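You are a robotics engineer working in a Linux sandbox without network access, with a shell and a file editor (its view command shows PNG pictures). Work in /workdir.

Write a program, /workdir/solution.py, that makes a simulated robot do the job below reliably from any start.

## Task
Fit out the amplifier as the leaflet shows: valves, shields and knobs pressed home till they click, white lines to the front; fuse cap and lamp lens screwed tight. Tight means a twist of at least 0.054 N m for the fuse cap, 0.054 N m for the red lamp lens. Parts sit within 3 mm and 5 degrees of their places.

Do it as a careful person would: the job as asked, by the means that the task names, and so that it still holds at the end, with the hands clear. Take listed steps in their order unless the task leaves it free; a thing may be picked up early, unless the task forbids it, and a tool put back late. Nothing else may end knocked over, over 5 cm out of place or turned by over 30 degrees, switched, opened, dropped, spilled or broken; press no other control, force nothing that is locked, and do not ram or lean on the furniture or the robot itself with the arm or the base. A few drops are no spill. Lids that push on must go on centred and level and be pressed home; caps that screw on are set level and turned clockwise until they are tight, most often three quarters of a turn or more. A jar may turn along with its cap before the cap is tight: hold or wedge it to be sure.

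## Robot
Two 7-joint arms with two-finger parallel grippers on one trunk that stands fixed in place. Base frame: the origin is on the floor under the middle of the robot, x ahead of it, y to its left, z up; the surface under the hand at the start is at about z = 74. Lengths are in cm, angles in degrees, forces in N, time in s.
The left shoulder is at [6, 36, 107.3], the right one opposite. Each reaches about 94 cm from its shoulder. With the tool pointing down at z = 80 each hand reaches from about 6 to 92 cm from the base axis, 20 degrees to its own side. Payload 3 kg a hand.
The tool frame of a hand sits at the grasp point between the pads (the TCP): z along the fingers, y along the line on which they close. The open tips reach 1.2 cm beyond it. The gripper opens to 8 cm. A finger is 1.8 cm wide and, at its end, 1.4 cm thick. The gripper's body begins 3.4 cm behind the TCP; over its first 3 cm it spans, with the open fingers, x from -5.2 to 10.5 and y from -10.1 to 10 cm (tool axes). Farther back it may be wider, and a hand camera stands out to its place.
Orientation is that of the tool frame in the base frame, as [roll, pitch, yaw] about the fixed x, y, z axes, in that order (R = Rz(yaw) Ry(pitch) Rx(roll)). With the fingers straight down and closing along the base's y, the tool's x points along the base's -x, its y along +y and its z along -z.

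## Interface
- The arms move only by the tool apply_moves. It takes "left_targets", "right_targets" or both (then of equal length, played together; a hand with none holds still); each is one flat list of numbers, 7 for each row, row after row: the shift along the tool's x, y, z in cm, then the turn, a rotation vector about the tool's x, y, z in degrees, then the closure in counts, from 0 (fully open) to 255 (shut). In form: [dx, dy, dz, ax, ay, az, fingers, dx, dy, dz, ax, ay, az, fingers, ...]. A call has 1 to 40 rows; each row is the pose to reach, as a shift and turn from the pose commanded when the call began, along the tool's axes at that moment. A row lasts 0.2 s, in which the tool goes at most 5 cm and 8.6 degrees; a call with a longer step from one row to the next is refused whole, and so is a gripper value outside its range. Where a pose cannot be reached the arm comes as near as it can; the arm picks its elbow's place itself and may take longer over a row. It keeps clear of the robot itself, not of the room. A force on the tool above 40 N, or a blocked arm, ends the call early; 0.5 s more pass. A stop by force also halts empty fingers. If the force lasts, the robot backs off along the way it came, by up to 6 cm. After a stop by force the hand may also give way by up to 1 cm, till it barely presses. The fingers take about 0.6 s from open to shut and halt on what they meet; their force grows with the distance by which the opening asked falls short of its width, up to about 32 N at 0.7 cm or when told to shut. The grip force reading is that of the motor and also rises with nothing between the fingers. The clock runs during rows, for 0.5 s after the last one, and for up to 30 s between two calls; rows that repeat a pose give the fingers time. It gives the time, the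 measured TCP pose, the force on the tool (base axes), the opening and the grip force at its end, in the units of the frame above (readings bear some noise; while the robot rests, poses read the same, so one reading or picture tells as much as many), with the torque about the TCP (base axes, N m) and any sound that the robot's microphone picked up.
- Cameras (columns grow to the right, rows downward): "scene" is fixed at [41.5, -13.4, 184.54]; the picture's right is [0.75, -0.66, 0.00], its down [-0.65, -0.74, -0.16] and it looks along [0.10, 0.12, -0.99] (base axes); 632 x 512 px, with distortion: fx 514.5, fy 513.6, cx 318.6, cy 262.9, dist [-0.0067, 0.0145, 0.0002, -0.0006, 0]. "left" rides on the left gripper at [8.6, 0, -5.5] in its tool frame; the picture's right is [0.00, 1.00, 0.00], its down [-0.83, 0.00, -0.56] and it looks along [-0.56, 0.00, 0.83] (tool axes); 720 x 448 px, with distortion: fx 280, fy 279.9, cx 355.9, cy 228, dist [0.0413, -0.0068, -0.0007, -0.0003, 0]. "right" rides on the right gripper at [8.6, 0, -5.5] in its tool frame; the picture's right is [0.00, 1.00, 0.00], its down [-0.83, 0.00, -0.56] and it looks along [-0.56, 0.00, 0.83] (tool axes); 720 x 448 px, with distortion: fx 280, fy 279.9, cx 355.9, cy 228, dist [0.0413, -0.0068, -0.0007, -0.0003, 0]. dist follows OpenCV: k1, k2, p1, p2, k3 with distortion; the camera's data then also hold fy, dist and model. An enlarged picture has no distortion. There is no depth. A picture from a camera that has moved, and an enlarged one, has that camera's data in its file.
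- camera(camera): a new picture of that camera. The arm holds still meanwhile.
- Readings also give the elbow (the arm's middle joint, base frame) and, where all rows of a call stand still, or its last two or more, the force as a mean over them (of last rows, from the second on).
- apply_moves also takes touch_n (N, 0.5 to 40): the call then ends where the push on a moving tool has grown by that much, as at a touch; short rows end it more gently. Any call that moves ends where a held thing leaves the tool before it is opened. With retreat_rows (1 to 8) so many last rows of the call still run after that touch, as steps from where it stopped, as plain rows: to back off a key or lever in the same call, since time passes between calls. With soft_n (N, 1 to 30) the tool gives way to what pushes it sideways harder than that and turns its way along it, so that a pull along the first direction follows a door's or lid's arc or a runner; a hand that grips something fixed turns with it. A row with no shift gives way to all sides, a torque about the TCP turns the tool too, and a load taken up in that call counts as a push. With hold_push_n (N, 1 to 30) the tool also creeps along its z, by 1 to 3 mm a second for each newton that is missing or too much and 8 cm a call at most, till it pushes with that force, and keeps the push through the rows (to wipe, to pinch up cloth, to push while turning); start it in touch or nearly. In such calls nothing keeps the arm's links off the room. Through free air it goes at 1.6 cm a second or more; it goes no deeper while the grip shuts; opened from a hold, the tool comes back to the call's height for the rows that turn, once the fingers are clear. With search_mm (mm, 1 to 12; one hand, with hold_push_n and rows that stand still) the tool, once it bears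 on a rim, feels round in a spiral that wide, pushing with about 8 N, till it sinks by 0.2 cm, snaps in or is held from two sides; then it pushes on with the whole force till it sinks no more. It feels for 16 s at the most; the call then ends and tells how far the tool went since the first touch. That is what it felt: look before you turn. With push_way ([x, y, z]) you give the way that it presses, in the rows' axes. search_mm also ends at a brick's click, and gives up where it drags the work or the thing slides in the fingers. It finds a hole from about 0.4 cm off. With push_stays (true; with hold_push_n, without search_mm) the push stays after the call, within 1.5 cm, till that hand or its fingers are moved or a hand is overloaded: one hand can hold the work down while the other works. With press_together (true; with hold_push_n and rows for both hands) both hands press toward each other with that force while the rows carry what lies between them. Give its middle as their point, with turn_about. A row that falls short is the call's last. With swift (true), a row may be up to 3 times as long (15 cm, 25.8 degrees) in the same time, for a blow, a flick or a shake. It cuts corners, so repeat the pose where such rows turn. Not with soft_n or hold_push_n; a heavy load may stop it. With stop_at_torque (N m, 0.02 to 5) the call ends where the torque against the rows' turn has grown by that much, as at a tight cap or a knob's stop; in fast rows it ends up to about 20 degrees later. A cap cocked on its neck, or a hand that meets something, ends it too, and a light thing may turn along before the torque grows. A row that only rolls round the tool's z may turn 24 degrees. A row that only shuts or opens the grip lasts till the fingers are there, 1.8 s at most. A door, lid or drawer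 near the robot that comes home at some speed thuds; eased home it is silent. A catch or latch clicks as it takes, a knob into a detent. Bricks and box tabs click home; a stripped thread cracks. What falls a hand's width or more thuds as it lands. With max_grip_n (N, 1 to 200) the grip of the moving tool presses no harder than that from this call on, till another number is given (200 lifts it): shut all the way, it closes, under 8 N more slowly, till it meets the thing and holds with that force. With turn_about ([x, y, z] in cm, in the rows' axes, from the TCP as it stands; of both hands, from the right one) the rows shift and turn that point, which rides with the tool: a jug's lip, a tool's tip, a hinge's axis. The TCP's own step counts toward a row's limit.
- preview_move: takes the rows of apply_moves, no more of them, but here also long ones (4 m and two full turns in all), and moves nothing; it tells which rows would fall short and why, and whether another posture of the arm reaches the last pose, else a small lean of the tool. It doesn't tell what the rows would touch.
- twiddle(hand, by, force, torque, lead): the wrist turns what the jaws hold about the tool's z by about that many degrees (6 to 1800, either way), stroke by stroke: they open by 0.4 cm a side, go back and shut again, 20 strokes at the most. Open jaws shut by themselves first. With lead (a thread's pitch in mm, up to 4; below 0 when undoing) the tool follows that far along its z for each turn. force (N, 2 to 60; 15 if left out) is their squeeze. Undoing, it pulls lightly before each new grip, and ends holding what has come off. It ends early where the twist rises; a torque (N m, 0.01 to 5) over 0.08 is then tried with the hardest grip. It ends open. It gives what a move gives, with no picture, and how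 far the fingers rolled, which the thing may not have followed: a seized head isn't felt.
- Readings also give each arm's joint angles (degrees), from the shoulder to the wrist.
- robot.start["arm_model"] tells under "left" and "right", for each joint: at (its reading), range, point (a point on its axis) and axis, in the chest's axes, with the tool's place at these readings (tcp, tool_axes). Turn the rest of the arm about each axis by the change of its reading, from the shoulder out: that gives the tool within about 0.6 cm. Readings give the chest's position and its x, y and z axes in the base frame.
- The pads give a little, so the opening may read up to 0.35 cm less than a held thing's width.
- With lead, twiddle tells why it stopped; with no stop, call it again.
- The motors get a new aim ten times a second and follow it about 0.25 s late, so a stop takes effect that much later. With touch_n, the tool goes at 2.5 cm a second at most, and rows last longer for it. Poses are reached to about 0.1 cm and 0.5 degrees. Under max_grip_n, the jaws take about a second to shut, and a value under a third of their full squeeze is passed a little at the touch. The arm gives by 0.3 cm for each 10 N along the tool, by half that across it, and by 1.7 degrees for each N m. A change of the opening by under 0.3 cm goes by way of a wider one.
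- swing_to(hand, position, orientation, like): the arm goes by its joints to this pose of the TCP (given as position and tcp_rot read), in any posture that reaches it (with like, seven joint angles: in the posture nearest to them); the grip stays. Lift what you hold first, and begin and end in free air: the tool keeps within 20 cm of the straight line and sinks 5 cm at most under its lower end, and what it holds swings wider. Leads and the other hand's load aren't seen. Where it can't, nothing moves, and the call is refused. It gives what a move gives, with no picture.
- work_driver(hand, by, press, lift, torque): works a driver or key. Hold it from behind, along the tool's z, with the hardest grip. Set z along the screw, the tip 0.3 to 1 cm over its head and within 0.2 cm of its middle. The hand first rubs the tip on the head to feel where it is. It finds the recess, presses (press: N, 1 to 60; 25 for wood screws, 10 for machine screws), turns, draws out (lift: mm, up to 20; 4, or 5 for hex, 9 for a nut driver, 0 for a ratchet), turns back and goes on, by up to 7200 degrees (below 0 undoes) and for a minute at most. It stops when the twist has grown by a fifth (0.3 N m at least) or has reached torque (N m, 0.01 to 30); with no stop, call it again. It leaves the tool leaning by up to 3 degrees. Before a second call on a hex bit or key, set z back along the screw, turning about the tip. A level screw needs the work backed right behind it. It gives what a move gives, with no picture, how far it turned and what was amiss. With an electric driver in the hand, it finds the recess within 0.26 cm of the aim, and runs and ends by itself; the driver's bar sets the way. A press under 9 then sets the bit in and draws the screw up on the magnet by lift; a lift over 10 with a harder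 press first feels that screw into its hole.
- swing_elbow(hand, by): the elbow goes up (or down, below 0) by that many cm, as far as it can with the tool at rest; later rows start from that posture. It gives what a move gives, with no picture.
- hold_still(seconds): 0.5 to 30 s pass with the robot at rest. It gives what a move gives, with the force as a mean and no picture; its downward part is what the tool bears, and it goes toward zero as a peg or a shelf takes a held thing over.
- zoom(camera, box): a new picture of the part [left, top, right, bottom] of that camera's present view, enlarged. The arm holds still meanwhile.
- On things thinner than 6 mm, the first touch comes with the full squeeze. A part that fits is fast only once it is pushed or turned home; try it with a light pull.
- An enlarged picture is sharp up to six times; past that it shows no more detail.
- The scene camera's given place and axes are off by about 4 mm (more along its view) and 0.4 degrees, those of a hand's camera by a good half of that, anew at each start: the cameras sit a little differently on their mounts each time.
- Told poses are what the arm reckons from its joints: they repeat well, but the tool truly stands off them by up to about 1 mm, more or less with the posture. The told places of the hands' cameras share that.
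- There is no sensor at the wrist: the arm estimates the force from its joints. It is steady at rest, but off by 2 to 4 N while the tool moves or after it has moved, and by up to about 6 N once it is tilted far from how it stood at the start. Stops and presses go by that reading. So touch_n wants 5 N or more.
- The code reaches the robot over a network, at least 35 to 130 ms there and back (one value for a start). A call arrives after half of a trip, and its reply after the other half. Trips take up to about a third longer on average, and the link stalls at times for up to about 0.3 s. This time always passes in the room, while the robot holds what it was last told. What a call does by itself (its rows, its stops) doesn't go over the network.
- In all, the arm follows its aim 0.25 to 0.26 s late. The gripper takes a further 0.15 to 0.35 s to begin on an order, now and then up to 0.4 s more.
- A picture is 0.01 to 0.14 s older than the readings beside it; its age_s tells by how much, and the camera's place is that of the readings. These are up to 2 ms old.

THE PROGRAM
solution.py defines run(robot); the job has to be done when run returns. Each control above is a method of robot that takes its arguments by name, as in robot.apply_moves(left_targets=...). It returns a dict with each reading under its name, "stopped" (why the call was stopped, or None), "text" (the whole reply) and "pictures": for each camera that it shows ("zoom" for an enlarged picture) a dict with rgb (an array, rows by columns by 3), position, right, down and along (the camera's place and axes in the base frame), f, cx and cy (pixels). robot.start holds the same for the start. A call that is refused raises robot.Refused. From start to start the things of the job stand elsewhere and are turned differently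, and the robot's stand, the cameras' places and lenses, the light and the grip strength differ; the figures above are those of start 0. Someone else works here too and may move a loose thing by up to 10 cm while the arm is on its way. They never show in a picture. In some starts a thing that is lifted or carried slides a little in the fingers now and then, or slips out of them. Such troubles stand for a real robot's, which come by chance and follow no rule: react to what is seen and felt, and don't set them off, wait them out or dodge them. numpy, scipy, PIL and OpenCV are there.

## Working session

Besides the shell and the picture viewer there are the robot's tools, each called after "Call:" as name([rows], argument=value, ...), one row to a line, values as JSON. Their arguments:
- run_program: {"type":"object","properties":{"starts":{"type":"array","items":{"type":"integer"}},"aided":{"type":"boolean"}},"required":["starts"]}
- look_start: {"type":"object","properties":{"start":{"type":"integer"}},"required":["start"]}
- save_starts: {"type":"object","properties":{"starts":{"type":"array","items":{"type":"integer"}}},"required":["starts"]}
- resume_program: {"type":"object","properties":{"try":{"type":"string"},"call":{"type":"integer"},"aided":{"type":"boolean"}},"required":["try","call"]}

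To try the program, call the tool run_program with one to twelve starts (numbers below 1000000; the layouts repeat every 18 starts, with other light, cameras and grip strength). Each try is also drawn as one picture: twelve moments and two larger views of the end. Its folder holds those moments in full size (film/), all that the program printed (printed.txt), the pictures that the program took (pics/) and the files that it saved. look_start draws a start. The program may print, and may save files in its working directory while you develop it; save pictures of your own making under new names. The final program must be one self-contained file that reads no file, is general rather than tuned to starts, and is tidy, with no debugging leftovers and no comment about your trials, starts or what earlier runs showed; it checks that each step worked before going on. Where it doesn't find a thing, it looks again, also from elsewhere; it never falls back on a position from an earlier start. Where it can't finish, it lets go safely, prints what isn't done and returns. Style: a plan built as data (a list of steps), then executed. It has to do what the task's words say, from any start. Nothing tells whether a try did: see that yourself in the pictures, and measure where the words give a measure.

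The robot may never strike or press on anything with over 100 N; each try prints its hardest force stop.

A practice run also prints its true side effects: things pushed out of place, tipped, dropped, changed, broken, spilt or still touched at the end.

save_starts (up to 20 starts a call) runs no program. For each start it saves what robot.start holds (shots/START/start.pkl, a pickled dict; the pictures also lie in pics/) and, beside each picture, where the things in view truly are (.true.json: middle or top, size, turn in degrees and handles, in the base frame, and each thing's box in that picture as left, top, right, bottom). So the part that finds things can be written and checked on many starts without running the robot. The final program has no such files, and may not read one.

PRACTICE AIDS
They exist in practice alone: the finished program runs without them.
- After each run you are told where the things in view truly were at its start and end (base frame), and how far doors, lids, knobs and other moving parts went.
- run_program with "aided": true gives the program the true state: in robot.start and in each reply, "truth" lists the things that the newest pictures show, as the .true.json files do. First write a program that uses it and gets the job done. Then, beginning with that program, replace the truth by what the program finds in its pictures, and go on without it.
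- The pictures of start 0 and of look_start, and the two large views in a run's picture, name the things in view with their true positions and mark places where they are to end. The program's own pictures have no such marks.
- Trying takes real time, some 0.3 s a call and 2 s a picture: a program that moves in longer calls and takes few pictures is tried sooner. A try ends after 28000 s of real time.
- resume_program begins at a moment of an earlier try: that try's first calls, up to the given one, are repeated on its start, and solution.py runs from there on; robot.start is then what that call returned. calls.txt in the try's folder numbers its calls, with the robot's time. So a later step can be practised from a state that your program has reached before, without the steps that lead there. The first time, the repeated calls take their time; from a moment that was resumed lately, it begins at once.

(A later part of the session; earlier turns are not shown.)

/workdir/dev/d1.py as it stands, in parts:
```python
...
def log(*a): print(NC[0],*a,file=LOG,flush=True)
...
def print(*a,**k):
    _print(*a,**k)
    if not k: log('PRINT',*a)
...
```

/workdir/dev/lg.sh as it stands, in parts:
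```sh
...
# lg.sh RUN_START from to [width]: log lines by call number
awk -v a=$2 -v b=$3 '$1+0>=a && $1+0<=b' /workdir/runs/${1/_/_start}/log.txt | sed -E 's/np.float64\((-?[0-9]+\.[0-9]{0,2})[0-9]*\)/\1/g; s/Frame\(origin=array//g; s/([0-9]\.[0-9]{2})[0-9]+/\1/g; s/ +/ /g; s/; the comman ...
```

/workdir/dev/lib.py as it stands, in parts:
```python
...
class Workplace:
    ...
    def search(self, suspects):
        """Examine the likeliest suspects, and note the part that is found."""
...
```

Call:
run_program(starts=[13,11,0,4], aided=true)

```text
start 13: the program ran to its end; ended at 1092 s after 673 calls; force stops 0; side effects: none; picture: runs/026_start13/film.png
truly, at the start (base frame, cm): fuse middle [57.9, 17.0, 75.9], turned -82.0 degrees; small preamp valve middle [62.1, 17.6, 77.7], turned -82.0 degrees; valve shield middle [71.4, -30.0, 76.9], turned -76.0 degrees; small preamp valve middle [69.0, 18.6, 77.7], turned -82.0 degrees; valve shield middle [81.2, -31.6, 76.9], turned -125.0 degrees; small preamp valve middle [76.0, 19.6, 77.7], turned -82.0 degrees; valve shield middle [78.1, -37.4, 76.9], turned -63.0 degrees; black power valve middle [67.0, 24.4, 79.5], turned -82.0 degrees; black power valve middle [73.9, 25.4, 79.5], turned -82.0 degrees; red rectifier valve middle [60.1, 23.4, 78.7], turned -82.0 degrees; cream knob middle [54.5, -27.9, 74.8], turned -116.0 degrees; cream knob middle [58.8, -38.3, 74.8], turned -77.0 degrees; cream knob middle [57.9, -34.2, 74.8], turned 88.0 degrees; cream knob middle [75.8, -31.3, 74.8], turned -87.0 degrees; cream knob middle [59.6, -28.1, 74.8], turned -104.0 degrees; fuse cap middle [44.6, -19.0, 75.0], turned 39.0 degrees
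truly, at the end (base frame, cm): fuse middle [59.1, -20.2, 81.2], turned 104.0 degrees; small preamp valve middle [62.1, 17.6, 77.7], turned -82.0 degrees; valve shield middle [71.4, -30.0, 76.9], turned -76.0 degrees; small preamp valve middle [69.0, 18.6, 77.7], turned -82.0 degrees; valve shield middle [81.2, -31.6, 76.9], turned -125.0 degrees; small preamp valve middle [75.9, 19.6, 77.7], turned -82.0 degrees; valve shield middle [78.1, -37.4, 76.9], turned -63.0 degrees; black power valve middle [67.0, 24.4, 79.5], turned -82.0 degrees; black power valve middle [73.9, 25.4, 79.5], turned -82.0 degrees; red rectifier valve middle [60.1, 23.4, 78.7], turned -82.0 degrees; cream knob middle [54.5, -27.9, 74.8], turned -116.0 degrees; cream knob middle [58.8, -38.3, 74.8], turned -77.0 degrees; cream knob middle [57.9, -34.2, 74.8], turned 88.0 degrees; cream knob middle [75.8, -31.3, 74.8], turned -87.0 degrees; cream knob middle [59.6, -28.1, 74.8], turned -104.0 degrees; fuse cap middle [59.1, -20.2, 82.2], turned 110.0 degrees
All parts are fitted.

start 11: the program ran to its end; ended at 1243 s after 700 calls; force stops 0; side effects: none; picture: runs/026_start11/film.png
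truly, at the start (base frame, cm): fuse middle [53.4, 32.2, 75.9], turned -121.0 degrees; small preamp valve middle [57.0, 30.0, 77.7], turned -121.0 degrees; valve shield middle [87.3, -18.3, 76.9], turned -106.0 degrees; small preamp valve middle [63.0, 26.5, 77.7], turned -121.0 degrees; valve shield middle [89.9, -25.8, 76.9], turned -95.0 degrees; small preamp valve middle [69.1, 22.9, 77.7], turned -121.0 degrees; valve shield middle [73.2, -36.8, 76.9], turned -102.0 degrees; black power valve middle [65.1, 32.2, 79.5], turned -121.0 degrees; black power valve middle [71.1, 28.6, 79.5], turned -121.0 degrees; red rectifier valve middle [59.1, 35.8, 78.7], turned -121.0 degrees; cream knob middle [60.6, -24.8, 74.8], turned -96.0 degrees; cream knob middle [53.5, -20.7, 74.8], turned -61.0 degrees; cream knob middle [58.3, -29.4, 74.8], turned -126.0 degrees; cream knob middle [76.5, -20.6, 74.8], turned -81.0 degrees; cream knob middle [71.2, -21.1, 74.8], turned -96.0 degrees; fuse cap middle [91.9, -18.6, 75.0], turned 103.0 degrees
truly, at the end (base frame, cm): small preamp valve middle [57.0, 30.0, 77.7], turned -121.0 degrees; valve shield middle [49.0, -43.0, 76.9], turned -81.0 degrees; small preamp valve middle [63.0, 26.5, 77.7], turned -121.0 degrees; valve shield middle [89.9, -25.8, 76.9], turned -95.0 degrees; small preamp valve middle [69.1, 22.9, 77.7], turned -121.0 degrees; valve shield middle [73.2, -36.8, 76.9], turned -102.0 degrees; black power valve middle [65.1, 32.2, 79.5], turned -121.0 degrees; black power valve middle [71.1, 28.6, 79.5], turned -121.0 degrees; red rectifier valve middle [59.1, 35.8, 78.7], turned -121.0 degrees; cream knob middle [60.6, -24.8, 74.8], turned -96.0 degrees; cream knob middle [53.5, -20.7, 74.8], turned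 -61.0 degrees; cream knob middle [58.3, -29.4, 74.8], turned -126.0 degrees; cream knob middle [76.5, -20.6, 74.8], turned -81.0 degrees; cream knob middle [71.2, -21.1, 74.8], turned -96.0 degrees; fuse cap middle [59.1, -15.2, 82.2], turned 117.0 degrees; red lamp lens middle [59.1, -10.5, 81.0], turned 94.0 degrees
Trouble with the fuse cap: it is not where it was seen.
All parts are fitted.

start 0: the program ran to its end; ended at 1563 s after 801 calls; force stops 0; side effects: none; picture: runs/026_start0/film.png
truly, at the start (base frame, cm): fuse middle [56.8, 22.5, 75.9], turned -63.0 degrees; small preamp valve middle [60.6, 24.4, 77.7], turned -63.0 degrees; valve shield middle [82.2, -23.1, 76.9], turned -94.0 degrees; small preamp valve middle [66.8, 27.6, 77.7], turned -63.0 degrees; valve shield middle [72.0, -21.9, 76.9], turned -81.0 degrees; small preamp valve middle [73.0, 30.8, 77.7], turned -63.0 degrees; valve shield middle [74.5, -28.1, 76.9], turned -112.0 degrees; black power valve middle [63.0, 32.4, 79.5], turned -63.0 degrees; black power valve middle [69.3, 35.6, 79.5], turned -63.0 degrees; red rectifier valve middle [56.8, 29.2, 78.7], turned -63.0 degrees; cream knob middle [61.3, -21.5, 74.8], turned -93.0 degrees; cream knob middle [45.7, -24.3, 74.8], turned 25.0 degrees; cream knob middle [51.9, -25.1, 74.8], turned -71.0 degrees; cream knob middle [60.0, -26.4, 74.8], turned -57.0 degrees; cream knob middle [65.3, -21.7, 74.8], turned -58.0 degrees; fuse cap middle [92.6, -26.7, 75.0], turned -88.0 degrees
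truly, at the end (base frame, cm): small preamp valve middle [60.6, 24.4, 77.7], turned -63.0 degrees; small preamp valve middle [66.8, 27.6, 77.7], turned -63.0 degrees; valve shield middle [43.9, -42.9, 76.9], turned -161.0 degrees; small preamp valve middle [73.0, 30.8, 77.7], turned -63.0 degrees; valve shield middle [74.5, -28.1, 76.9], turned -112.0 degrees; black power valve middle [63.0, 32.4, 79.5], turned -63.0 degrees; black power valve middle [69.3, 35.6, 79.5], turned -63.0 degrees; red rectifier valve middle [56.8, 29.2, 78.7], turned -63.0 degrees; cream knob middle [61.3, -21.5, 74.8], turned -93.0 degrees; cream knob middle [51.9, -25.1, 74.8], turned -71.0 degrees; cream knob middle [60.0, -26.4, 74.8], turned -57.0 degrees; cream knob middle [65.3, -21.7, 74.8], turned -58.0 degrees; fuse cap middle [59.1, -15.2, 82.2], turned -95.0 degrees; red lamp lens middle [59.1, -10.5, 81.0], turned 109.0 degrees; amplifier chassis middle [66.0, -1.0, 80.0], turned -90.0 degrees; red jack plug middle [61.2, -43.3, 74.7], turned -90.0 degrees
Trouble with the fuse cap: it is not where it was seen.
Trouble with the lamp lens: it is not where it was seen.
CRASH SystemError('watchdog')

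start 4: the program ran to its end; ended at 1251 s after 697 calls; force stops 0; side effects: none; picture: runs/026_start4/film.png
truly, at the start (base frame, cm): fuse middle [58.5, 15.5, 75.9], turned -64.0 degrees; small preamp valve middle [62.3, 17.4, 77.7], turned -64.0 degrees; valve shield middle [75.3, -27.0, 76.9], turned -113.0 degrees; small preamp valve middle [68.6, 20.4, 77.7], turned -64.0 degrees; valve shield middle [73.1, -42.2, 76.9], turned -89.0 degrees; small preamp valve middle [74.9, 23.5, 77.7], turned -64.0 degrees; valve shield middle [80.6, -40.0, 76.9], turned -67.0 degrees; black power valve middle [64.9, 25.3, 79.5], turned -64.0 degrees; black power valve middle [71.1, 28.4, 79.5], turned -64.0 degrees; red rectifier valve middle [58.6, 22.2, 78.7], turned -64.0 degrees; cream knob middle [55.9, -28.4, 74.8], turned -107.0 degrees; cream knob middle [74.6, -36.0, 74.8], turned -99.0 degrees; cream knob middle [52.6, -36.0, 74.8], turned -84.0 degrees; cream knob middle [78.9, -34.2, 74.8], turned -111.0 degrees; cream knob middle [66.4, -38.7, 74.8], turned -83.0 degrees; fuse cap middle [82.8, -44.7, 75.0], turned 24.0 degrees
truly, at the end (base frame, cm): small preamp valve middle [62.3, 17.3, 77.7], turned -64.0 degrees; valve shield middle [75.3, -27.0, 76.9], turned -113.0 degrees; small preamp valve middle [68.6, 20.4, 77.7], turned -64.0 degrees; valve shield middle [73.1, -42.2, 76.9], turned -89.0 degrees; small preamp valve middle [74.9, 23.5, 77.7], turned -64.0 degrees; valve shield middle [80.6, -40.0, 76.9], turned -67.0 degrees; black power valve middle [64.9, 25.3, 79.5], turned -64.0 degrees; black power valve middle [71.1, 28.4, 79.5], turned -64.0 degrees; red rectifier valve middle [58.6, 22.2, 78.7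], turned -64.0 degrees; cream knob middle [55.9, -28.4, 74.8], turned -107.0 degrees; cream knob middle [74.6, -36.0, 74.8], turned -99.0 degrees; cream knob middle [52.6, -36.0, 74.8], turned -84.0 degrees; cream knob middle [78.9, -34.2, 74.8], turned -111.0 degrees; cream knob middle [66.4, -38.7, 74.8], turned -83.0 degrees; fuse cap middle [64.1, -20.2, 82.2], turned 130.0 degrees; red lamp lens middle [64.1, -15.5, 81.0], turned -86.0 degrees
Trouble with the fuse cap: it is not where it was seen.
All parts are fitted.
```

```bash
cd /workdir; grep -E " S |STROKE" runs/026_start13/log.txt | sed -E 's/ +/ /g; s/tq\[[^]]*\]//g; s/np.float64//g; s/ f \[.*//' | awk '{ $1=""; printf "%s%s", $0, ($3=="TURN"? "\n":" |") }' | cut -c1-150; grep -m3 -i "torque" runs/026_start13/log.txt | cut -c1-300; tail -qn1 runs/026_*/log.txt
```

```text
 STROKE Pose(point=array([ 59.15, -20.22, 83.01]), yaw=(60.255178104992915), lean=(15.0), roll=0.0) 85.0 | S TURN 0.18 thr 0.06 sq 22 STOP@-1 ok@-85 g
 S back 0.10 ok@85 gap 2.74 | S TURN 0.42 thr 0.10 sq 19 ok@-85 gap 1.71
 S back 0.06 STOP@7 STOP@11 ok@85 gap 2.72 | S TURN 0.65 thr 0.06 sq 19 ok@-85 gap 1.68
 S back 0.10 ok@85 gap 2.69 | S TURN 0.89 thr 0.10 sq 19 ok@-85 gap 1.68
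 S back 0.06 ok@85 gap 2.69 | S TURN 1.12 thr 0.06 sq 18 STOP@-6 ok@-85 gap 1.71
 S back 0.10 ok@85 gap 2.72 | S TURN 1.36 thr 0.10 sq 19 STOP@-1 ok@-85 gap 1.74
 S back 0.06 STOP@3 ok@85 gap 2.74 | S TURN 1.60 thr 0.06 sq 23 STOP@-8 STOP@-11 ok@-85 gap 1.74
 S back 0.10 ok@85 gap 2.74 | S TURN 1.83 thr 0.10 sq 23 STOP@-2 ok@-85 gap 1.74
 S back 0.06 STOP@29 STOP@43 ok@85 gap 2.74 | S TURN 2.07 thr 0.06 sq 22 STOP@-20 ok@-85 gap 1.74
 S back 0.10 STOP@1 ok@85 gap 2.74 | S TURN 2.31 thr 0.10 sq 23 STOP@-9 ok@-85 gap 1.74
 S back 0.06 STOP@9 STOP@23 ok@85 gap 2.74 | S TURN 2.54 thr 0.06 sq 22 STOP@-1 ok@-85 gap 1.74
 S back 0.10 STOP@10 STOP@46 ok@85 gap 2.74 | S TURN 2.78 thr 0.10 sq 19 ok@-85 gap 1.68
 S back 0.06 ok@85 gap 2.69 | S TURN 3.01 thr 0.06 sq 19 STOP@-0 STOP@-1 STOP@-4 gap 1.68
 S back 0.10 ok@85 gap 2.69 | S TURN 3.25 thr 0.10 sq 19 STOP@-0 STOP@-1 ok@-85 gap 1.68
 S back 0.06 ok@85 gap 2.69 | S TURN 3.49 thr 0.06 sq 19 STOP@-0 STOP@-0 STOP@-8 gap 1.68
 S back 0.10 ok@85 gap 2.69 | S TURN 3.72 thr 0.10 sq 19 STOP@-0 STOP@-3 ok@-85 gap 1.68
 S back 0.06 STOP@15 ok@85 gap 2.69 | S TURN 3.96 thr 0.06 sq 18 STOP@-1 STOP@-1 STOP@-3 gap 1.68
 S back 0.10 STOP@32 ok@85 gap 2.69 | S TURN 4.19 thr 0.10 sq 19 STOP@-11 ok@-85 gap 1.68
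 S back 0.06 STOP@21 ok@85 gap 2.69 | S TURN 4.43 thr 0.06 sq 27 STOP@-0 STOP@-2 STOP@-2 gap 1.68
 S back 0.10 ok@85 gap 2.69 | S TURN 4.67 thr 0.10 sq 27 STOP@-1 STOP@-3 STOP@-4 gap 1.68
 S back 0.06 ok@85 gap 2.69 | S TURN 4.90 thr 0.06 sq 27 STOP@-0 STOP@-2 STOP@-2 gap 1.68
 S back 0.10 STOP@15 ok@85 gap 2.69 | S TURN 5.14 thr 0.10 sq 27 STOP@-1 STOP@-4 ok@-85 gap 1.68
 STROKE Pose(point=array([ 59.12, -15.52, 81.71]), yaw=(5.255178104992922), lean=(20.0), roll=0.0) 30.0 | S TURN 0.08 thr 0.06 sq 18 ok@-30 gap 1.71
 S back 0.10 STOP@30 ok@30 gap 2.6 | S TURN 0.17 thr 0.10 sq 18 ok@-30 gap 1.71
 S back 0.06 ok@30 gap 2.6 | S TURN 0.25 thr 0.06 sq 21 ok@-30 gap 1.62
 S back 0.10 ok@30 gap 2.63 | S TURN 0.33 thr 0.10 sq 18 ok@-30 gap 1.68
 S back 0.06 ok@30 gap 2.58 | S TURN 0.42 thr 0.06 sq 18 ok@-30 gap 1.71
 S back 0.10 ok@30 gap 2.6 | S TURN 0.50 thr 0.10 sq 21 ok@-30 gap 1.62
 S back 0.06 STOP@30 ok@30 gap 2.63 | S TURN 0.58 thr 0.06 sq 18 ok@-30 gap 1.71
 S back 0.10 STOP@3 ok@30 gap 2.6 | S TURN 0.67 thr 0.10 sq 18 ok@-30 gap 1.68
 S back 0.06 ok@30 gap 2.58 | S TURN 0.75 thr 0.06 sq 21 ok@-30 gap 1.62
 S back 0.10 ok@30 gap 2.63 | S TURN 0.83 thr 0.10 sq 18 ok@-30 gap 1.71
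 S back 0.06 ok@30 gap 2.6 | S TURN 0.92 thr 0.06 sq 18 ok@-30 gap 1.68
 S back 0.10 ok@30 gap 2.58 | S TURN 1.00 thr 0.10 sq 21 ok@-30 gap 1.62
 S back 0.06 ok@30 gap 2.63 | S TURN 1.08 thr 0.06 sq 18 ok@-30 gap 1.71
 S back 0.10 ok@30 gap 2.6 | S TURN 1.17 thr 0.10 sq 18 ok@-30 gap 1.71
 S back 0.06 STOP@29 ok@30 gap 2.6 | S TURN 1.25 thr 0.06 sq 21 ok@-30 gap 1.62
 S back 0.10 ok@30 gap 2.63 | S TURN 1.33 thr 0.10 sq 18 ok@-30 gap 1.71
 S back 0.06 STOP@2 ok@30 gap 2.63 | S TURN 1.42 thr 0.06 sq 18 ok@-30 gap 1.71
 S back 0.10 ok@30 gap 2.6 | S TURN 1.50 thr 0.10 sq 21 ok@-30 gap 1.62
 S back 0.06 ok@30 gap 2.63 | S TURN 1.58 thr 0.06 sq 18 ok@-30 gap 1.71
 S back 0.10 ok@30 gap 2.6 | S TURN 1.67 thr 0.10 sq 18 STOP@-30 ok@-30 gap 1.71
 S back 0.06 STOP@1 ok@30 gap 2.6 | S TURN 1.75 thr 0.06 sq 20 ok@-30 gap 1.62
 S back 0.10 ok@30 gap 2.63 | S TURN 1.83 thr 0.10 sq 18 ok@-30 gap 1.71
 S back 0.06 ok@30 gap 2.6 | S TURN 1.92 thr 0.06 sq 19 ok@-30 gap 1.71
 S back 0.10 ok@30 gap 2.6 | S TURN 2.00 thr 0.10 sq 20 ok@-30 gap 1.62
 S back 0.06 ok@30 gap 2.63 | S TURN 2.08 thr 0.06 sq 19 ok@-30 gap 1.71
 S back 0.10 ok@30 gap 2.6 | S TURN 2.17 thr 0.10 sq 18 ok@-30 gap 1.71
 S back 0.06 ok@30 gap 2.6 | S TURN 2.25 thr 0.06 sq 20 ok@-30 gap 1.62
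 S back 0.10 ok@30 gap 2.63 | S TURN 2.33 thr 0.10 sq 19 ok@-30 gap 1.71
 S back 0.06 ok@30 gap 2.6 | S TURN 2.42 thr 0.06 sq 18 ok@-30 gap 1.71
 S back 0.10 STOP@10 ok@30 gap 2.6 | S TURN 2.50 thr 0.10 sq 21 ok@-30 gap 1.62
 S back 0.06 ok@30 gap 2.63 | S TURN 2.58 thr 0.06 sq 18 ok@-30 gap 1.71
 S back 0.10 ok@30 gap 2.6 | S TURN 2.67 thr 0.10 sq 18 ok@-30 gap 1.71
 S back 0.06 STOP@13 ok@30 gap 2.6 | S TURN 2.75 thr 0.06 sq 20 ok@-30 gap 1.62
 S back 0.10 ok@30 gap 2.63 | S TURN 2.83 thr 0.10 sq 18 ok@-30 gap 1.71
 S back 0.06 ok@30 gap 2.6 | S TURN 2.92 thr 0.06 sq 18 STOP@-30 ok@-30 gap 1.62
 S back 0.10 ok@30 gap 2.6 | S TURN 3.00 thr 0.10 sq 18 STOP@-12 ok@-30 gap 1.68
 S back 0.06 ok@30 gap 2.58 | S TURN 3.08 thr 0.06 sq 20 STOP@-0 STOP@-1 ok@-30 gap 1.68
 S back 0.10 ok@30 gap 2.58 | S TURN 3.17 thr 0.10 sq 20 ok@-30 gap 1.68
 S back 0.06 ok@30 gap 2.58 | S TURN 3.25 thr 0.06 sq 20 STOP@-1 ok@-30 gap 1.68
 S back 0.10 ok@30 gap 2.58 | S TURN 3.33 thr 0.10 sq 21 STOP@-1 STOP@-3 ok@-30 gap 1.68
 S back 0.06 ok@30 gap 2.58 | S TURN 3.42 thr 0.06 sq 20 STOP@-1 STOP@-1 STOP@-3 gap 1.68
 S back 0.10 ok@30 gap 2.58 | S TURN 3.50 thr 0.10 sq 19 STOP@-0 STOP@-1 ok@-30 gap 1.68
 S back 0.06 STOP@25 STOP@30 ok@30 gap 2.58 | S TURN 3.58 thr 0.06 sq 21 STOP@-0 STOP@-1 ok@-30 gap 1.68
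 S back 0.10 ok@30 gap 2.58 | S TURN 3.67 thr 0.10 sq 27 STOP@-0 STOP@-1 STOP@-1 gap 1.65
 S back 0.06 ok@30 gap 2.55 | S TURN 3.75 thr 0.06 sq 27 STOP@-1 STOP@-2 STOP@-2 gap 1.65
 S back 0.10 ok@30 gap 2.55 | S TURN 3.83 thr 0.10 sq 27 STOP@-2 STOP@-2 STOP@-3 gap 1.65
 S back 0.06 STOP@30 ok@30 gap 2.55 | S TURN 3.92 thr 0.06 sq 27 STOP@-0 STOP@-0 STOP@-1 gap 1.65
222    ! ['stopped in row 2 (right hand): the torque grew by the amount asked; the commanded pose is now the measured one']
230    ! ['stopped in row 5 (right hand): the torque grew by the amount asked; the commanded pose is now the measured one']
231    ! ['stopped in row 4 (right hand): the torque grew by the amount asked; the commanded pose is now the measured one']
801 MEM 316 CPU 159
700 MEM 314 CPU 75
673 MEM 302 CPU 37
697 MEM 358 CPU 55
```

```bash
cd /workdir && grep -l crack runs/02*/log.txt; python3 - <<'EOF'
import re,collections,glob
for f in sorted(glob.glob('/workdir/runs/026_*/log.txt')):
    st=collections.defaultdict(list); part=-1
    for l in open(f):
        if 'STROKE' in l: part+=1
        m=re.search(r' S (back ([\d.]+)|TURN ([\d.]+) thr ([\d.]+) sq (\d+))',l)
        if not m: continue
        thr=float(m[2] or m[4]); cls='free' if m[2] or float(m[3])<2.75 else None if float(m[3])<3.05 else 'tight%d %s'%(part,'22' if int(m[5])<24 else 'full'+m[5][:1])
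        for k,(w,a) in enumerate(re.findall(r'(STOP|ok)@(-?\d+)',l)):
            if cls: st[cls,round(thr*1.6**k*20)/20].append(abs(int(a)) if w=='STOP' else None)
    print(f[-20:])
    for k in sorted(st):
        v=st[k]; s=[x for x in v if x is not None]
        if k[1]>.06: print('  ',k,len(s),'/',len(v),s[:12])
EOF
for s in 13 11 0 4; do echo == $s; grep -vE " S |torque grew|T after" runs/026_start$s/log.txt | sed -E 's/np.float64\((-?[0-9]+\.[0-9]{0,2})[0-9]*\)/\1/g; s/Frame\(origin=array//g; s/([0-9]\.[0-9]{2})[0-9]+/\1/g; s/ +/ /g' | grep -E "FETCH|SWING|RAISE|ELBOW|EXAM|!|hover|push" | cut -c1-170; done
```

```text
s/026_start0/log.txt
   ('free', 0.1) 10 / 66 [10, 16, 2, 15, 28, 58, 83, 35, 9, 8]
   ('free', 0.15) 2 / 10 [84, 57]
   ('tight0 22', 0.1) 5 / 5 [1, 3, 2, 3, 11]
   ('tight0 22', 0.15) 5 / 5 [2, 5, 7, 7, 17]
   ('tight0 22', 0.25) 3 / 3 [19, 15, 19]
   ('tight0 full3', 0.1) 4 / 4 [3, 1, 1, 1]
   ('tight0 full3', 0.15) 4 / 4 [11, 2, 2, 1]
   ('tight0 full3', 0.25) 2 / 2 [5, 9]
   ('tight1 22', 0.1) 5 / 6 [14, 1, 7, 1, 1]
   ('tight1 22', 0.15) 4 / 5 [31, 3, 28, 13]
   ('tight1 22', 0.25) 1 / 2 [34]
   ('tight1 full3', 0.1) 2 / 2 [1, 4]
   ('tight1 full3', 0.15) 2 / 2 [2, 5]
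   ('tight1 full3', 0.25) 0 / 1 []
/026_start11/log.txt
   ('free', 0.1) 14 / 68 [6, 6, 14, 7, 72, 6, 21, 9, 65, 51, 9, 35]
   ('free', 0.15) 2 / 14 [14, 83]
   ('free', 0.25) 0 / 1 []
   ('tight0 22', 0.1) 5 / 5 [48, 1, 0, 2, 1]
   ('tight0 22', 0.15) 4 / 5 [70, 3, 1, 25]
   ('tight0 22', 0.25) 0 / 3 []
   ('tight0 full3', 0.1) 4 / 4 [1, 0, 2, 0]
   ('tight0 full3', 0.15) 4 / 4 [2, 1, 4, 1]
   ('tight0 full3', 0.25) 2 / 2 [4, 7]
   ('tight1 22', 0.1) 0 / 3 []
   ('tight1 full3', 0.1) 1 / 2 [8]
   ('tight1 full3', 0.15) 0 / 1 []
/026_start13/log.txt
   ('free', 0.1) 16 / 73 [11, 1, 11, 2, 43, 1, 9, 23, 10, 32, 15, 30]
   ('free', 0.15) 1 / 16 [46]
   ('free', 0.25) 0 / 1 []
   ('tight0 22', 0.1) 5 / 5 [0, 0, 0, 1, 11]
   ('tight0 22', 0.15) 4 / 5 [1, 8, 3, 3]
   ('tight0 22', 0.25) 0 / 2 []
   ('tight0 full2', 0.1) 4 / 4 [2, 1, 2, 1]
   ('tight0 full2', 0.15) 4 / 4 [2, 3, 2, 4]
   ('tight0 full2', 0.25) 1 / 2 [4]
   ('tight1 22', 0.1) 5 / 7 [1, 1, 1, 0, 1]
   ('tight1 22', 0.15) 3 / 5 [3, 3, 1]
   ('tight1 22', 0.25) 0 / 2 []
   ('tight1 full2', 0.1) 4 / 4 [0, 2, 2, 0]
   ('tight1 full2', 0.15) 4 / 4 [1, 2, 2, 1]
   ('tight1 full2', 0.25) 2 / 2 [1, 3]
s/026_start4/log.txt
   ('free', 0.1) 8 / 69 [85, 35, 85, 23, 85, 67, 60, 29]
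   ('free', 0.15) 0 / 8 []
   ('tight0 22', 0.1) 5 / 5 [3, 2, 1, 3, 3]
   ('tight0 22', 0.15) 5 / 5 [10, 7, 10, 8, 9]
   ('tight0 22', 0.25) 2 / 3 [84, 37]
   ('tight0 full3', 0.1) 4 / 4 [3, 1, 2, 0]
   ('tight0 full3', 0.15) 4 / 4 [7, 2, 4, 1]
   ('tight0 full3', 0.25) 2 / 2 [13, 15]
   ('tight1 22', 0.1) 6 / 6 [1, 3, 1, 2, 1, 3]
   ('tight1 22', 0.15) 4 / 6 [4, 4, 3, 3]
   ('tight1 22', 0.25) 0 / 1 []
   ('tight1 full3', 0.1) 4 / 4 [1, 1, 1, 3]
   ('tight1 full3', 0.15) 4 / 4 [4, 4, 4, 4]
   ('tight1 full3', 0.25) 2 / 2 [5, 6]
== 13
2 SWING l [ 16. -12. 6. 137. 2. 55. 21.] [ 1. -30. 12. 152. 7. 57. 7.] 4s strain 0.0
72 SWING l [ 14. 41. 28. 87. -27. 59. -69.] [ 30. 10. 1. 113. 0. 57. -56.] 5s strain 0.0
75 FETCH fuse left m1.9 [58. 17.16 74.3 ] turn 8 yaw -107>0 lean -15 roll 0 open 1.5 tilt 0>0 -> [44.09 -4.99 74.06] t=134
100 push False -0.11[-1 1 7] end -0.11
102 FETCH fuse right m2.2 [44.09 -4.99 74.06] turn 115 yaw 115>195 lean -5 roll 0 open 1.5 tilt 0>0 -> [ 59.15 -20.22 80.32] t=191
104 SWING l [ 45. 32. -0. 116. 16. 44. 33.] [ 14. -10. 24. 137. 5. 53. 35.] 7s strain 0.0
122 SWING r [ 6. 25. 30. 135. -39. 28. -46.] [ 27. -20. 0. 148. 0. 53. -35.] 6s strain 0.0
132 T hover inhand [-0.03 -0.01 -1.39] dyaw -1 tilt 2 | vs [0.05 0.02] foot 8.4 turn -166
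139 push False 1.59[-1 -1 6] 1.56[-2 -1 9] end 1.56
153 push False end 0.02
169 FETCH fuse cap right m2.1 [ 44.9 -18.2 74. ] turn 0 yaw -30>40 lean 15 roll 0 open 2.7 tilt 0>0 -> [ 59.15 -20.22 81.22] t=287
171 SWING r [ 27. 18. -10. 132. 34. 24. -74.] [ 13. -15. 0. 143. 0. 52. -14.] 6s strain 0.0
198 T hover inhand [-0.03 -0.02 -0.72] dyaw 159 tilt 1 | vs [ 0.05 -0.08] foot 9.5 turn -161
214 push False 0.29[-0 4 1] 0.29[-3 3 7] end 0.29
364 FETCH lamp lens right m2.2 [ 80.75 -18.05 74. ] turn 0 yaw 155>25 lean 5 roll 0 open 2.6 tilt 0>0 -> [ 44.27 -47.99 74.06] t=649
389 push False -0.10[-1 1 8] end -0.10
391 FETCH lamp lens right m1.3 [ 44.27 -47.99 74.06] turn -130 yaw -90>5 lean 20 roll 0 open 2.6 tilt 0>0 -> [ 59.12 -15.52 80.02] t=693
406 T hover inhand [-0.02 0.02 -0.72] dyaw -131 tilt 0 | vs [-0.02 0.02] foot 8.0 turn -126
421 push False 0.44[-4 2 4] 0.44[-4 2 9] end 0.44
672 SWING r [ 57. 11. -35. 136. 0. 16. 18.] [ 16. -12. 0. 140. 0. 52. 14.] 5s strain 0.0
== 11
33 SWING r [ 12. 32. 22. 100. -21. 52. -76.] [ 16. 4. 10. 122. -1. 55. -54.] 5s strain 0.0
69 SWING l [ 14. 34. 23. 97. -22. 54. -74.] [ 23. 6. 4. 120. -0. 55. -55.] 5s strain 0.0
72 FETCH fuse left m1.7 [53.39 32.24 74.3 ] turn -31 yaw -11>40 lean 0 roll 0 open 1.5 tilt 0>0 -> [ 59.08 -15.21 80.31] t=136
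99 T hover inhand [ 0.13 -0. -1.36] dyaw -19 tilt 0 | vs [0.12 0.11] foot 8.3 turn 21
114 push False end -0.04
131 FETCH shield right m2.0 [ 87.2 -18.2 74. ] turn 0 yaw 30>55 lean 30 roll 0 open 3.8 tilt 0>0 -> [ 48.99 -43.02 74.01] t=236
149 SWING r [ -1. 62. 18. 72. -8. 20. -20.] [ 12. 32. 0. 80. -0. 68. -11.] 5s strain 0.0
158 push False -0.06[-2 1 8] end -0.06
160 FETCH fuse cap right m1.7 [ 91.85 -18.65 74. ] turn 0 yaw 53>98 lean 30 roll 5 open 8.0 tilt 0>0 -> [ 43.98 -14.02 74.01] t=300
164 RAISE it is not where it was seen
185 SWING r [ 50. 36. -31. 95. 32. 61. 56.] [ 24. 4. -1. 121. -0. 55. 56.] 5s strain 0.0
206 ELBOW 38.79
217 SWING r [ -7. 60. 23. 67. -8. 35. -32.] [ 18. 32. -12. 82. 7. 67. -24.] 5s strain 0.0
220 EXAMINE 45 fuse c[ 91.85 -18.65 75. ] turn 0 tilt 0 => 1.20 fuse c[ 91.98 -18.71 75. ] turn 0 tilt 0 [([91.9, -18.6, 75.0], -167, 0)]
220 FETCH fuse cap right m1.6 [ 91.98 -18.71 74. ] turn 0 yaw 53>98 lean 31 roll 5 open 8.0 tilt 0>0 -> [ 43.98 -14.02 74.01] t=441
249 push False 0.03[-1 -0 6] end 0.03
251 FETCH fuse cap right m2.1 [ 43.98 -14.02 74.01] turn 45 yaw 80>40 lean 15 roll 0 open 2.7 tilt 0>0 -> [ 59.17 -15.25 81.24] t=510
277 T hover inhand [-0.13 0.08 -0.67] dyaw 166 tilt 1 | vs [-0.17 -0.05] foot 9.6 turn -154
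294 push False 0.26[1 2 4] 0.26[-1 2 8] end 0.26
444 FETCH lamp lens right m1.3 [ 43.25 -30.2 74. ] turn 0 yaw 0>185 lean -30 roll 0 open 2.6 tilt 0>0 -> [ 59.15 -10.55 80.04] t=867
486 push False 0.24[-2 0 5] end 0.24
== 0
33 SWING r [ 11. 32. 23. 100. -22. 52. -75.] [ 17. 3. 9. 123. -0. 54. -55.] 5s strain 0.0
69 SWING l [ 13. 34. 23. 96. -23. 54. -73.] [ 25. 6. 3. 119. 0. 55. -55.] 5s strain 0.0
72 FETCH fuse left m1.7 [56.82 22.44 74.3 ] turn 27 yaw 47>40 lean 0 roll 0 open 1.5 tilt 0>0 -> [ 59.05 -15.24 80.36] t=136
92 T hover inhand [ 0.06 -0.02 -1.27] dyaw -20 tilt 0 | vs [0.05 0.04] foot 8.5 turn 20
108 push False end -0.09
125 FETCH fuse cap right m1.5 [ 92.15 -26.45 74. ] turn 0 yaw 27>72 lean 34 roll -5 open 8.0 tilt 0>0 -> [ 43.93 -43.03 74.06] t=233
129 RAISE it is not where it was seen
169 ELBOW 41.81
180 SWING r [-14. 60. 25. 68. -7. 36. -39.] [ 4. 30. 0. 83. 0. 66. -26.] 5s strain 0.0
183 EXAMINE 44 fuse c[ 92.15 -26.45 75. ] turn 0 tilt 0 => 1.17 fuse c[ 92.6 -26.64 75. ] turn 0 tilt 0 [([92.6, -26.7, 75.0], 2, 0)]
183 FETCH fuse cap right m1.4 [ 92.6 -26.64 74. ] turn 0 yaw 27>72 lean 35 roll -5 open 8.0 tilt 0>0 -> [ 43.93 -43.03 74.06] t=376
207 SWING r [ -2. 75. 13. 50. 16. 28. -44.] [ 6. 40. 0. 67. 0. 73. -15.] 5s strain 0.0
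216 push False -0.04[1 1 7] end -0.04
218 FETCH fuse cap right m2.1 [ 43.93 -43.03 74.06] turn 45 yaw 85>40 lean 15 roll 0 open 2.7 tilt 0>0 -> [ 59.18 -15.25 81.2 ] t=452
237 T hover inhand [-0.03 -0.04 -0.85] dyaw -44 tilt 0 | vs [0.02 0.05] foot 9.3 turn -3
252 push False 0.39[-5 0 6] end 0.39
402 FETCH shield right m2.1 [ 71.9 -21.95 74. ] turn 0 yaw 80>-0 lean 0 roll 0 open 3.8 tilt 0>0 -> [ 43.93 -43.03 74.06] t=818
427 push False -0.12[-1 -0 6] end -0.12
429 FETCH shield right m2.2 [ 82.1 -23.15 74. ] turn 0 yaw 175>-0 lean -10 roll 0 open 3.8 tilt 0>0 -> [ 43.95 -10.03 74.06] t=877
454 push False 0.01[-1 2 5] end 0.01
456 FETCH lamp lens right m1.8 [ 78.05 -12.05 74. ] turn 0 yaw 15>-50 lean -8 roll -5 open 8.0 tilt 0>0 -> [43.96 4.97 74.06] t=945
460 RAISE it is not where it was seen
500 SWING l [ 41. 34. -17. 93. 23. 59. 63.] [ 30. 6. -5. 119. 1. 55. 58.] 7s strain 0.0
509 SWING r [ -6. 36. 26. 97. -16. 42. -15.] [ 12. 10. 3. 114. -0. 56. -12.] 5s strain 0.0
515 EXAMINE 76 lamp l[ 78.05 -12.05 75. ] turn 0 tilt 0 => 1.06 lamp l[ 78.11 -12.05 75. ] turn 0 tilt 0 [([78.2, -12.0, 75.0], 15, 0)]
515 FETCH lamp lens right m1.8 [ 78.11 -12.05 74. ] turn 0 yaw 15>-50 lean -8 roll -5 open 8.0 tilt 0>0 -> [43.96 4.97 74.06] t=1091
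553 push False -0.14[-1 0 6] end -0.14
555 FETCH lamp lens right m1.3 [43.96 4.97 74.06] turn -65 yaw -65>185 lean -30 roll 0 open 2.6 tilt 0>0 -> [ 59.14 -10.55 80. ] t=1179
582 T hover inhand [-0.09 -0. -0.75] dyaw 14 tilt 0 | vs [ 0.06 -0.05] foot 8.0 turn -160
595 push False 0.38[-1 1 5] end 0.38
== 4
33 SWING r [ 7. 36. 22. 94. -22. 54. -81.] [ 17. 6. 4. 119. -0. 55. -59.] 5s strain 0.0
70 FETCH fuse right m1.6 [58.46 15.44 74.3 ] turn 26 yaw 56>45 lean 0 roll 0 open 1.5 tilt 0>0 -> [ 64.09 -20.11 80.38] t=128
92 T hover inhand [ 0.08 -0.09 -1.19] dyaw -30 tilt 1 | vs [0.11 0.01] foot 8.6 turn 15
107 push False 1.34[-1 0 4] end -0.03
123 FETCH fuse cap right m1.0 [ 80.75 -37.25 74. ] turn 0 yaw 85>200 lean -20 roll 0 open 2.7 tilt 0>0 -> [ 64.09 -20.11 81.28] t=220
127 RAISE it is not where it was seen
175 SWING r [-7. 40. 7. 93. -6. 37. 3.] [ -1. 13. 2. 109. -1. 58. 1.] 5s strain 0.0
178 EXAMINE 43 fuse c[ 80.75 -37.25 75. ] turn 0 tilt 0 => -0.12 fuse c[ 81.33 -38.09 73.93] turn 522 tilt 82 []
191 EXAMINE 48 fuse c[ 77.75 -31.7 75. ] turn 0 tilt 0 => 0.65 fuse c[ 78.91 -34.08 75. ] turn 0 tilt 0 []
203 EXAMINE 53 fuse c[ 64.4 -23.6 75. ] turn 0 tilt 0 => 0.24 fuse c[ 64.85 -21.74 80.63] turn 0 tilt 0 []
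217 EXAMINE 58 fuse c[82.7 10.6 75. ] turn 0 tilt 0 => 0.00 None []
219 SWING l [ 32. 62. -18. 46. 7. 73. 82.] [11. 26. 11. 90. -5. 64. 68.] 7s strain 0.0
225 SWING r [-18. 54. 23. 69. -33. 61. 92.] [ -3. 20. -0. 100. 0. 61. 56.] 6s strain 0.0
233 SWING r [-26. 57. 27. 64. -14. 62. -84.] [ -6. 20. 0. 99. 0. 61. -65.] 5s strain 0.0
236 EXAMINE 63 fuse c[ 82.55 -44.3 75. ] turn 0 tilt 0 => 0.99 fuse c[ 82.81 -44.56 75. ] turn 0 tilt 0 [([82.8, -44.7, 75.0], 114, 0)]
236 FETCH fuse cap right m1.8 [ 82.81 -44.56 74. ] turn 0 yaw -65>40 lean 15 roll 0 open 2.7 tilt 0>0 -> [ 64.09 -20.11 81.28] t=488
256 T hover inhand [-0.11 -0.12 -0.78] dyaw 179 tilt 1 | vs [ 0.01 -0.19] foot 9.5 turn -141
273 push False 0.28[-2 2 4] 0.27[-3 2 7] end 0.27
426 FETCH lamp lens right m1.3 [ 53.75 -23.3 74. ] turn 0 yaw -95>185 lean -30 roll 0 open 2.6 tilt 0>0 -> [ 64.08 -15.41 80.08] t=865
462 push False 0.27[-1 -2 4] 0.27[-2 -2 8] end 0.27
```

```bash
cd /workdir && for s in 11 0; do echo == $s; awk '/STROKE/{n++} n==2' runs/026_start$s/log.txt | grep -E "S TURN|T after|STROKE" | sed -E 's/ +/ /g; s/tq\[[^]]*\]//g; s/np.float64//g; s/inhand.*tilt/tilt/' | cut -c1-130 | awk '/T after|STROKE/ || $4>2.7'; done
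```

```text
== 11
490 STROKE Pose(point=array([ 59.15, -10.55, 81.78]), yaw=(185.1790936385025), lean=(-30.0), roll=0.0) 35.0
626 S TURN 2.72 thr 0.10 sq 20 ok@-35  gap 1.69 f [-2.2 -1.4 3.9]
633 S TURN 2.82 thr 0.06 sq 20 ok@-36  gap 1.61 f [0.6 3.7 2.7]
637 S TURN 2.92 thr 0.10 sq 19 ok@-35  gap 1.65 f [-0.8 3.4 0.1]
641 S TURN 3.01 thr 0.06 sq 20 ok@-35  gap 1.67 f [-3.4 3.6 3. ]
647 S TURN 3.11 thr 0.10 sq 20 ok@-35  gap 1.67 f [-5.2 3.4 4.1]
651 S TURN 3.21 thr 0.06 sq 20 ok@-35  gap 1.67 f [-4.4 2.6 1.8]
655 S TURN 3.31 thr 0.10 sq 20 ok@-35  gap 1.67 f [-5.3 3.7 3.4]
662 S TURN 3.40 thr 0.06 sq 20 ok@-35  gap 1.67 f [-2.8 4.6 1.8]
666 S TURN 3.50 thr 0.10 sq 19 ok@-35  gap 1.67 f [-2.8 3.9 1.5]
671 S TURN 3.60 thr 0.06 sq 19 ok@-35  gap 1.67 f [-3. -0.8 3.2]
678 S TURN 3.69 thr 0.10 sq 33 ok@-35  gap 1.65 f [-3.9 4. 4.3]
682 S TURN 3.79 thr 0.06 sq 34 ok@-35  gap 1.65 f [-3.3 4.2 2.9]
688 S TURN 3.89 thr 0.10 sq 33 STOP@-8  ok@-35  gap 1.65 f [-3.4 4.6 3.2]
695 S TURN 3.99 thr 0.06 sq 33 ok@-35  gap 1.65 f [-3.8 4.1 4.5]
== 0
599 STROKE Pose(point=array([ 59.14, -10.55, 81.74]), yaw=(185.42517907851442), lean=(-30.0), roll=0.0) 35.0
606 T after tilt 0 | vs [-0.04 0.05] foot 6.3 turn 129
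619 T after tilt 0 | vs [-0.04 0.05] foot 6.3 turn 29
633 T after tilt 0 | vs [-0.04 0.05] foot 6.3 turn -70
649 T after tilt 0 | vs [-0.04 0.05] foot 6.2 turn -169
663 T after tilt 0 | vs [-0.04 0.05] foot 6.2 turn 87
676 T after tilt 0 | vs [-0.04 0.05] foot 6.2 turn -18
691 T after tilt 0 | vs [-0.04 0.05] foot 6.1 turn -122
704 T after tilt 0 | vs [-0.04 0.05] foot 6.1 turn 134
718 T after tilt 0 | vs [-0.04 0.05] foot 6.1 turn 30
730 S TURN 2.72 thr 0.10 sq 19 STOP@-8  ok@-35  gap 1.63 f [ 0.7 -1.1 1.9]
732 T after tilt 0 | vs [-0.04 0.05] foot 6.0 turn -73
735 S TURN 2.82 thr 0.06 sq 19 ok@-35  gap 1.67 f [0.4 1.3 2.8]
739 S TURN 2.92 thr 0.10 sq 18 ok@-35  gap 1.72 f [-1.6 3.1 1.6]
746 S TURN 3.01 thr 0.06 sq 18 STOP@-34  STOP@-34  STOP@-34  gap 1.63 f [ 0. -0.2 0.7]
748 T after tilt 0 | vs [-0.04 0.05] foot 6.0 turn -161
754 S TURN 3.11 thr 0.10 sq 19 STOP@-14  STOP@-31  STOP@-34  gap 1.63 f [-0.5 -1. 1.7]
761 S TURN 3.21 thr 0.06 sq 19 STOP@-0  STOP@-1  STOP@-3  gap 1.65 f [-0.9 -0.5 1.5]
767 S TURN 3.31 thr 0.10 sq 19 STOP@-7  STOP@-28  ok@-35  gap 1.63 f [ 4.1 2. -2.1]
769 T after tilt 0 | vs [-0.04 0.05] foot 6.0 turn -161
775 S TURN 3.40 thr 0.06 sq 19 STOP@-0  STOP@-1  STOP@-13  gap 1.63 f [-2.3 -0.2 1.1]
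780 S TURN 3.50 thr 0.10 sq 18 STOP@-1  ok@-35  gap 1.63 f [-1.3 -0.2 1.8]
785 S TURN 3.60 thr 0.06 sq 21 STOP@0  ok@-35  gap 1.63 f [-2.3 1.4 0.3]
787 T after tilt 0 | vs [-0.04 0.05] foot 6.0 turn -161
792 S TURN 3.69 thr 0.10 sq 32 STOP@-1  STOP@-2  ok@-34  gap 1.61 f [ 1.2 -1.5 -0.5]
799 S TURN 3.79 thr 0.06 sq 32 STOP@-1  STOP@-4  STOP@-5  gap 1.61 f [-3.2 0.9 0.8]
```

```bash
cd /workdir && python3 - <<'EOF'
import re,collections,glob,numpy as np
np.set_printoptions(precision=2,suppress=True)
for f in sorted(glob.glob('/workdir/runs/026_*/log.txt')):
    st=collections.defaultdict(list); part=-1
    for l in open(f):
        if 'STROKE' in l: part+=1; t=0
        m=re.search(r' S (back ([\d.]+)|TURN ([\d.]+) thr ([\d.]+) sq (\d+))',l)
        if not m: continue
        t=float(m[3] or t)
        q=re.search(r'ok@-?\d+ tq\[([^]]*)\].* f \[([^]]*)\]',l)
        if q and (t>3.1 or 1.5<t<2.8): st[part,'back' if m[2] else 'turn',t>3].append([float(x) for x in (q[1]+' '+q[2]).split()])
    print(f[-20:])
    for k in sorted(st): print('  ',k,len(st[k]),np.mean(st[k],0),np.std(st[k],0))
EOF
```

```text
s/026_start0/log.txt
   (0, 'back', False) 6 [ 0.31  0.    0.1   0.55 -0.72 -0.93] [0.07 0.03 0.09 0.42 0.43 0.78]
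   (0, 'back', True) 8 [ 0.24  0.18  0.03  1.2  -0.12 -0.79] [0.08 0.08 0.09 0.54 0.57 0.46]
   (0, 'turn', False) 4 [ 0.2   0.07  0.12  0.45 -1.17 -0.1 ] [0.08 0.11 0.03 0.84 1.08 1.37]
   (1, 'back', False) 13 [ 0.23  0.01  0.08 -0.1  -0.57 -0.9 ] [0.07 0.14 0.08 0.95 0.61 0.71]
   (1, 'back', True) 8 [ 0.2   0.01  0.1   0.37 -0.29 -1.04] [0.08 0.14 0.06 0.72 0.22 0.73]
   (1, 'turn', False) 13 [ 0.19  0.01  0.09  0.37 -0.66  0.6 ] [0.09 0.09 0.07 0.71 1.03 1.79]
   (1, 'turn', True) 4 [ 0.18 -0.06  0.21  0.42  0.43 -0.12] [0.01 0.07 0.05 2.48 1.37 1.41]
/026_start11/log.txt
   (0, 'back', False) 6 [-0.31  0.08  0.04  0.25  1.57  0.02] [0.12 0.09 0.09 0.31 0.46 0.66]
   (0, 'back', True) 7 [-0.26  0.04 -0.01  0.04  1.54  0.43] [0.13 0.04 0.11 0.45 0.57 0.99]
   (0, 'turn', False) 6 [-0.35 -0.05 -0.18  1.17 -0.37  0.75] [0.15 0.12 0.08 1.49 1.4  1.21]
   (0, 'turn', True) 4 [-0.54 -0.02  0.01  1.08  2.17  0.77] [0.1  0.05 0.1  1.33 0.82 1.72]
   (1, 'back', False) 13 [-0.32  0.06 -0.19 -0.13  2.25  0.44] [0.1  0.1  0.12 0.55 0.57 0.62]
   (1, 'back', True) 9 [-0.34  0.07 -0.25  0.72  2.01  0.67] [0.1  0.1  0.07 0.42 0.61 0.35]
   (1, 'turn', False) 13 [-0.39 -0.05 -0.28 -0.16  1.78  1.81] [0.1  0.11 0.09 0.81 1.38 1.61]
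   (1, 'turn', True) 10 [-0.3  -0.02 -0.21 -3.79  3.43  3.07] [0.1  0.09 0.08 0.87 1.52 1.02]
/026_start13/log.txt
   (0, 'back', False) 6 [0.   0.   0.18 0.65 0.17 0.28] [0.1  0.04 0.07 0.45 0.5  0.19]
   (0, 'back', True) 8 [ 0.06 -0.05  0.11  0.2   0.65  0.1 ] [0.07 0.05 0.05 0.42 0.59 0.33]
   (0, 'turn', False) 6 [-0.04  0.04 -0.04 -1.13  2.68  1.17] [0.05 0.13 0.08 2.19 1.55 0.93]
   (0, 'turn', True) 4 [-0.08 -0.04  0.07 -0.83  3.08  2.35] [0.08 0.12 0.04 1.34 2.   0.71]
   (1, 'back', False) 15 [-0.02 -0.08  0.02 -0.2   1.26 -0.06] [0.07 0.12 0.11 0.51 0.57 0.42]
   (1, 'back', True) 9 [-0.03 -0.05  0.06 -0.29  0.99 -0.29] [0.11 0.06 0.07 0.42 0.5  0.5 ]
   (1, 'turn', False) 15 [-0.1  -0.04 -0.07  0.39  0.4   1.87] [0.11 0.08 0.09 1.42 1.33 1.04]
   (1, 'turn', True) 5 [ 0.01 -0.07  0.01 -3.02  2.86  2.44] [0.07 0.14 0.08 0.76 1.3  0.74]
s/026_start4/log.txt
   (0, 'back', False) 6 [-0.09  0.03  0.01 -0.07 -0.33  0.73] [0.06 0.08 0.06 0.68 0.47 0.58]
   (0, 'back', True) 8 [-0.06  0.08 -0.01  1.16 -0.54  1.01] [0.1  0.07 0.06 0.6  0.71 0.43]
   (0, 'turn', False) 6 [-0.08  0.07  0.04 -0.18 -0.23 -0.12] [0.05 0.05 0.08 0.93 0.3  0.64]
   (0, 'turn', True) 1 [-0.14  0.07  0.26  1.7   0.    0.6 ] [0. 0. 0. 0. 0. 0.]
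   (1, 'back', False) 13 [ 0.02  0.1   0.08  1.28 -0.73 -0.77] [0.07 0.09 0.06 0.51 0.68 0.42]
   (1, 'back', True) 9 [-0.01  0.06  0.13  1.22 -0.93 -1.  ] [0.07 0.11 0.06 0.8  0.72 0.59]
   (1, 'turn', False) 13 [-0.07  0.09  0.01  0.5  -0.63  0.32] [0.09 0.07 0.06 0.64 0.88 1.54]
   (1, 'turn', True) 3 [ 0.05  0.04  0.07 -4.   -0.    1.23] [0.04 0.08 0.03 1.66 0.79 0.83]
```

```bash
cd /workdir && for f in runs/02[234]_*/log.txt; do awk -v f=${f:5:11} '/FETCH/{k=$3; fc=$1} / push /{pc=$1; pl=$0} /TURN/{tc=$1} /pop/{ printf "%s %s n=%d sincepush=%d sinceturn=%d sincefetch=%d\n", f,k,$1,$1-pc,$1-tc,$1-fc; if ($1-pc<5) print "      " pl}' $f; done | cut -c1-150; grep -h "heard" runs/02[2346]_*/log.txt | grep -oE "heard: [a-z, ]*" | sort | uniq -c
```

```text
022_start10 knob n=1060 sincepush=1 sinceturn=1060 sincefetch=44
      1059   push True 0.06[4 -0 4] -0.01[5 -1 5]* -0.01[3 0 8] end -0.01
022_start2/ knob n=891 sincepush=2 sinceturn=891 sincefetch=43
      889   push True 0.91[-1 -1 4] 0.26[-4 -0 1] 0.00[-6 -4 6]* -0.01[-6 -3 6] end -0.01
022_start6/ knob n=1306 sincepush=1 sinceturn=1306 sincefetch=44
      1305   push True 0.34[-4 -1 2] 0.01[-1 -1 4] -0.07[-5 -4 7]* -0.07[-6 -4 10] end -0.07
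022_start7/ knob n=1145 sincepush=2 sinceturn=1145 sincefetch=36
      1143   push True 0.17[3 -1 5] 0.08[4 -1 5]* 0.08[2 -2 8] end 0.08
023_start2/ fuse n=712 sincepush=4 sinceturn=90 sincefetch=42
      708   push False 0.35[-1 4 5] 0.35[-2 5 7] end 0.35
023_start3/ preamp n=124 sincepush=19 sinceturn=12 sincefetch=56
023_start3/ knob n=1072 sincepush=19 sinceturn=12 sincefetch=60
023_start3/ knob n=1448 sincepush=16 sinceturn=9 sincefetch=55
024_start26 knob n=1030 sincepush=19 sinceturn=12 sincefetch=62
024_start26 knob n=1041 sincepush=2 sinceturn=23 sincefetch=73
      1039   push True 0.01[-0 1 6]* 0.01[-2 2 9] 0.01[-4 3 13] end 0.01
024_start26 knob n=1069 sincepush=2 sinceturn=22 sincefetch=101
      1067   push True -0.03[-1 1 5]* -0.03[-2 2 6] -0.04[-3 2 10] end -0.04
024_start26 knob n=1082 sincepush=15 sinceturn=7 sincefetch=114
024_start36 preamp n=334 sincepush=131 sinceturn=124 sincefetch=25
024_start36 preamp n=539 sincepush=17 sinceturn=9 sincefetch=127
024_start36 lamp n=0 sincepush=-1110 sinceturn=-984 sincefetch=-1445
      1110   push False 1.98[-1 -1 -1]* 1.86[-1 -0 -1]* 1.73[-1 -0 -0]* 1.57[-2 0 -1]* 1.43[-2 -0 -0]* 1.27[-2 -0 -0]* 1.12[-2 -1 1]* 0.98[-1 -1 1]* 0
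     13 heard: pop
      1 heard: pop, pop
    228 heard: snap
     48 heard: thud
      1 heard: thud, thud
```

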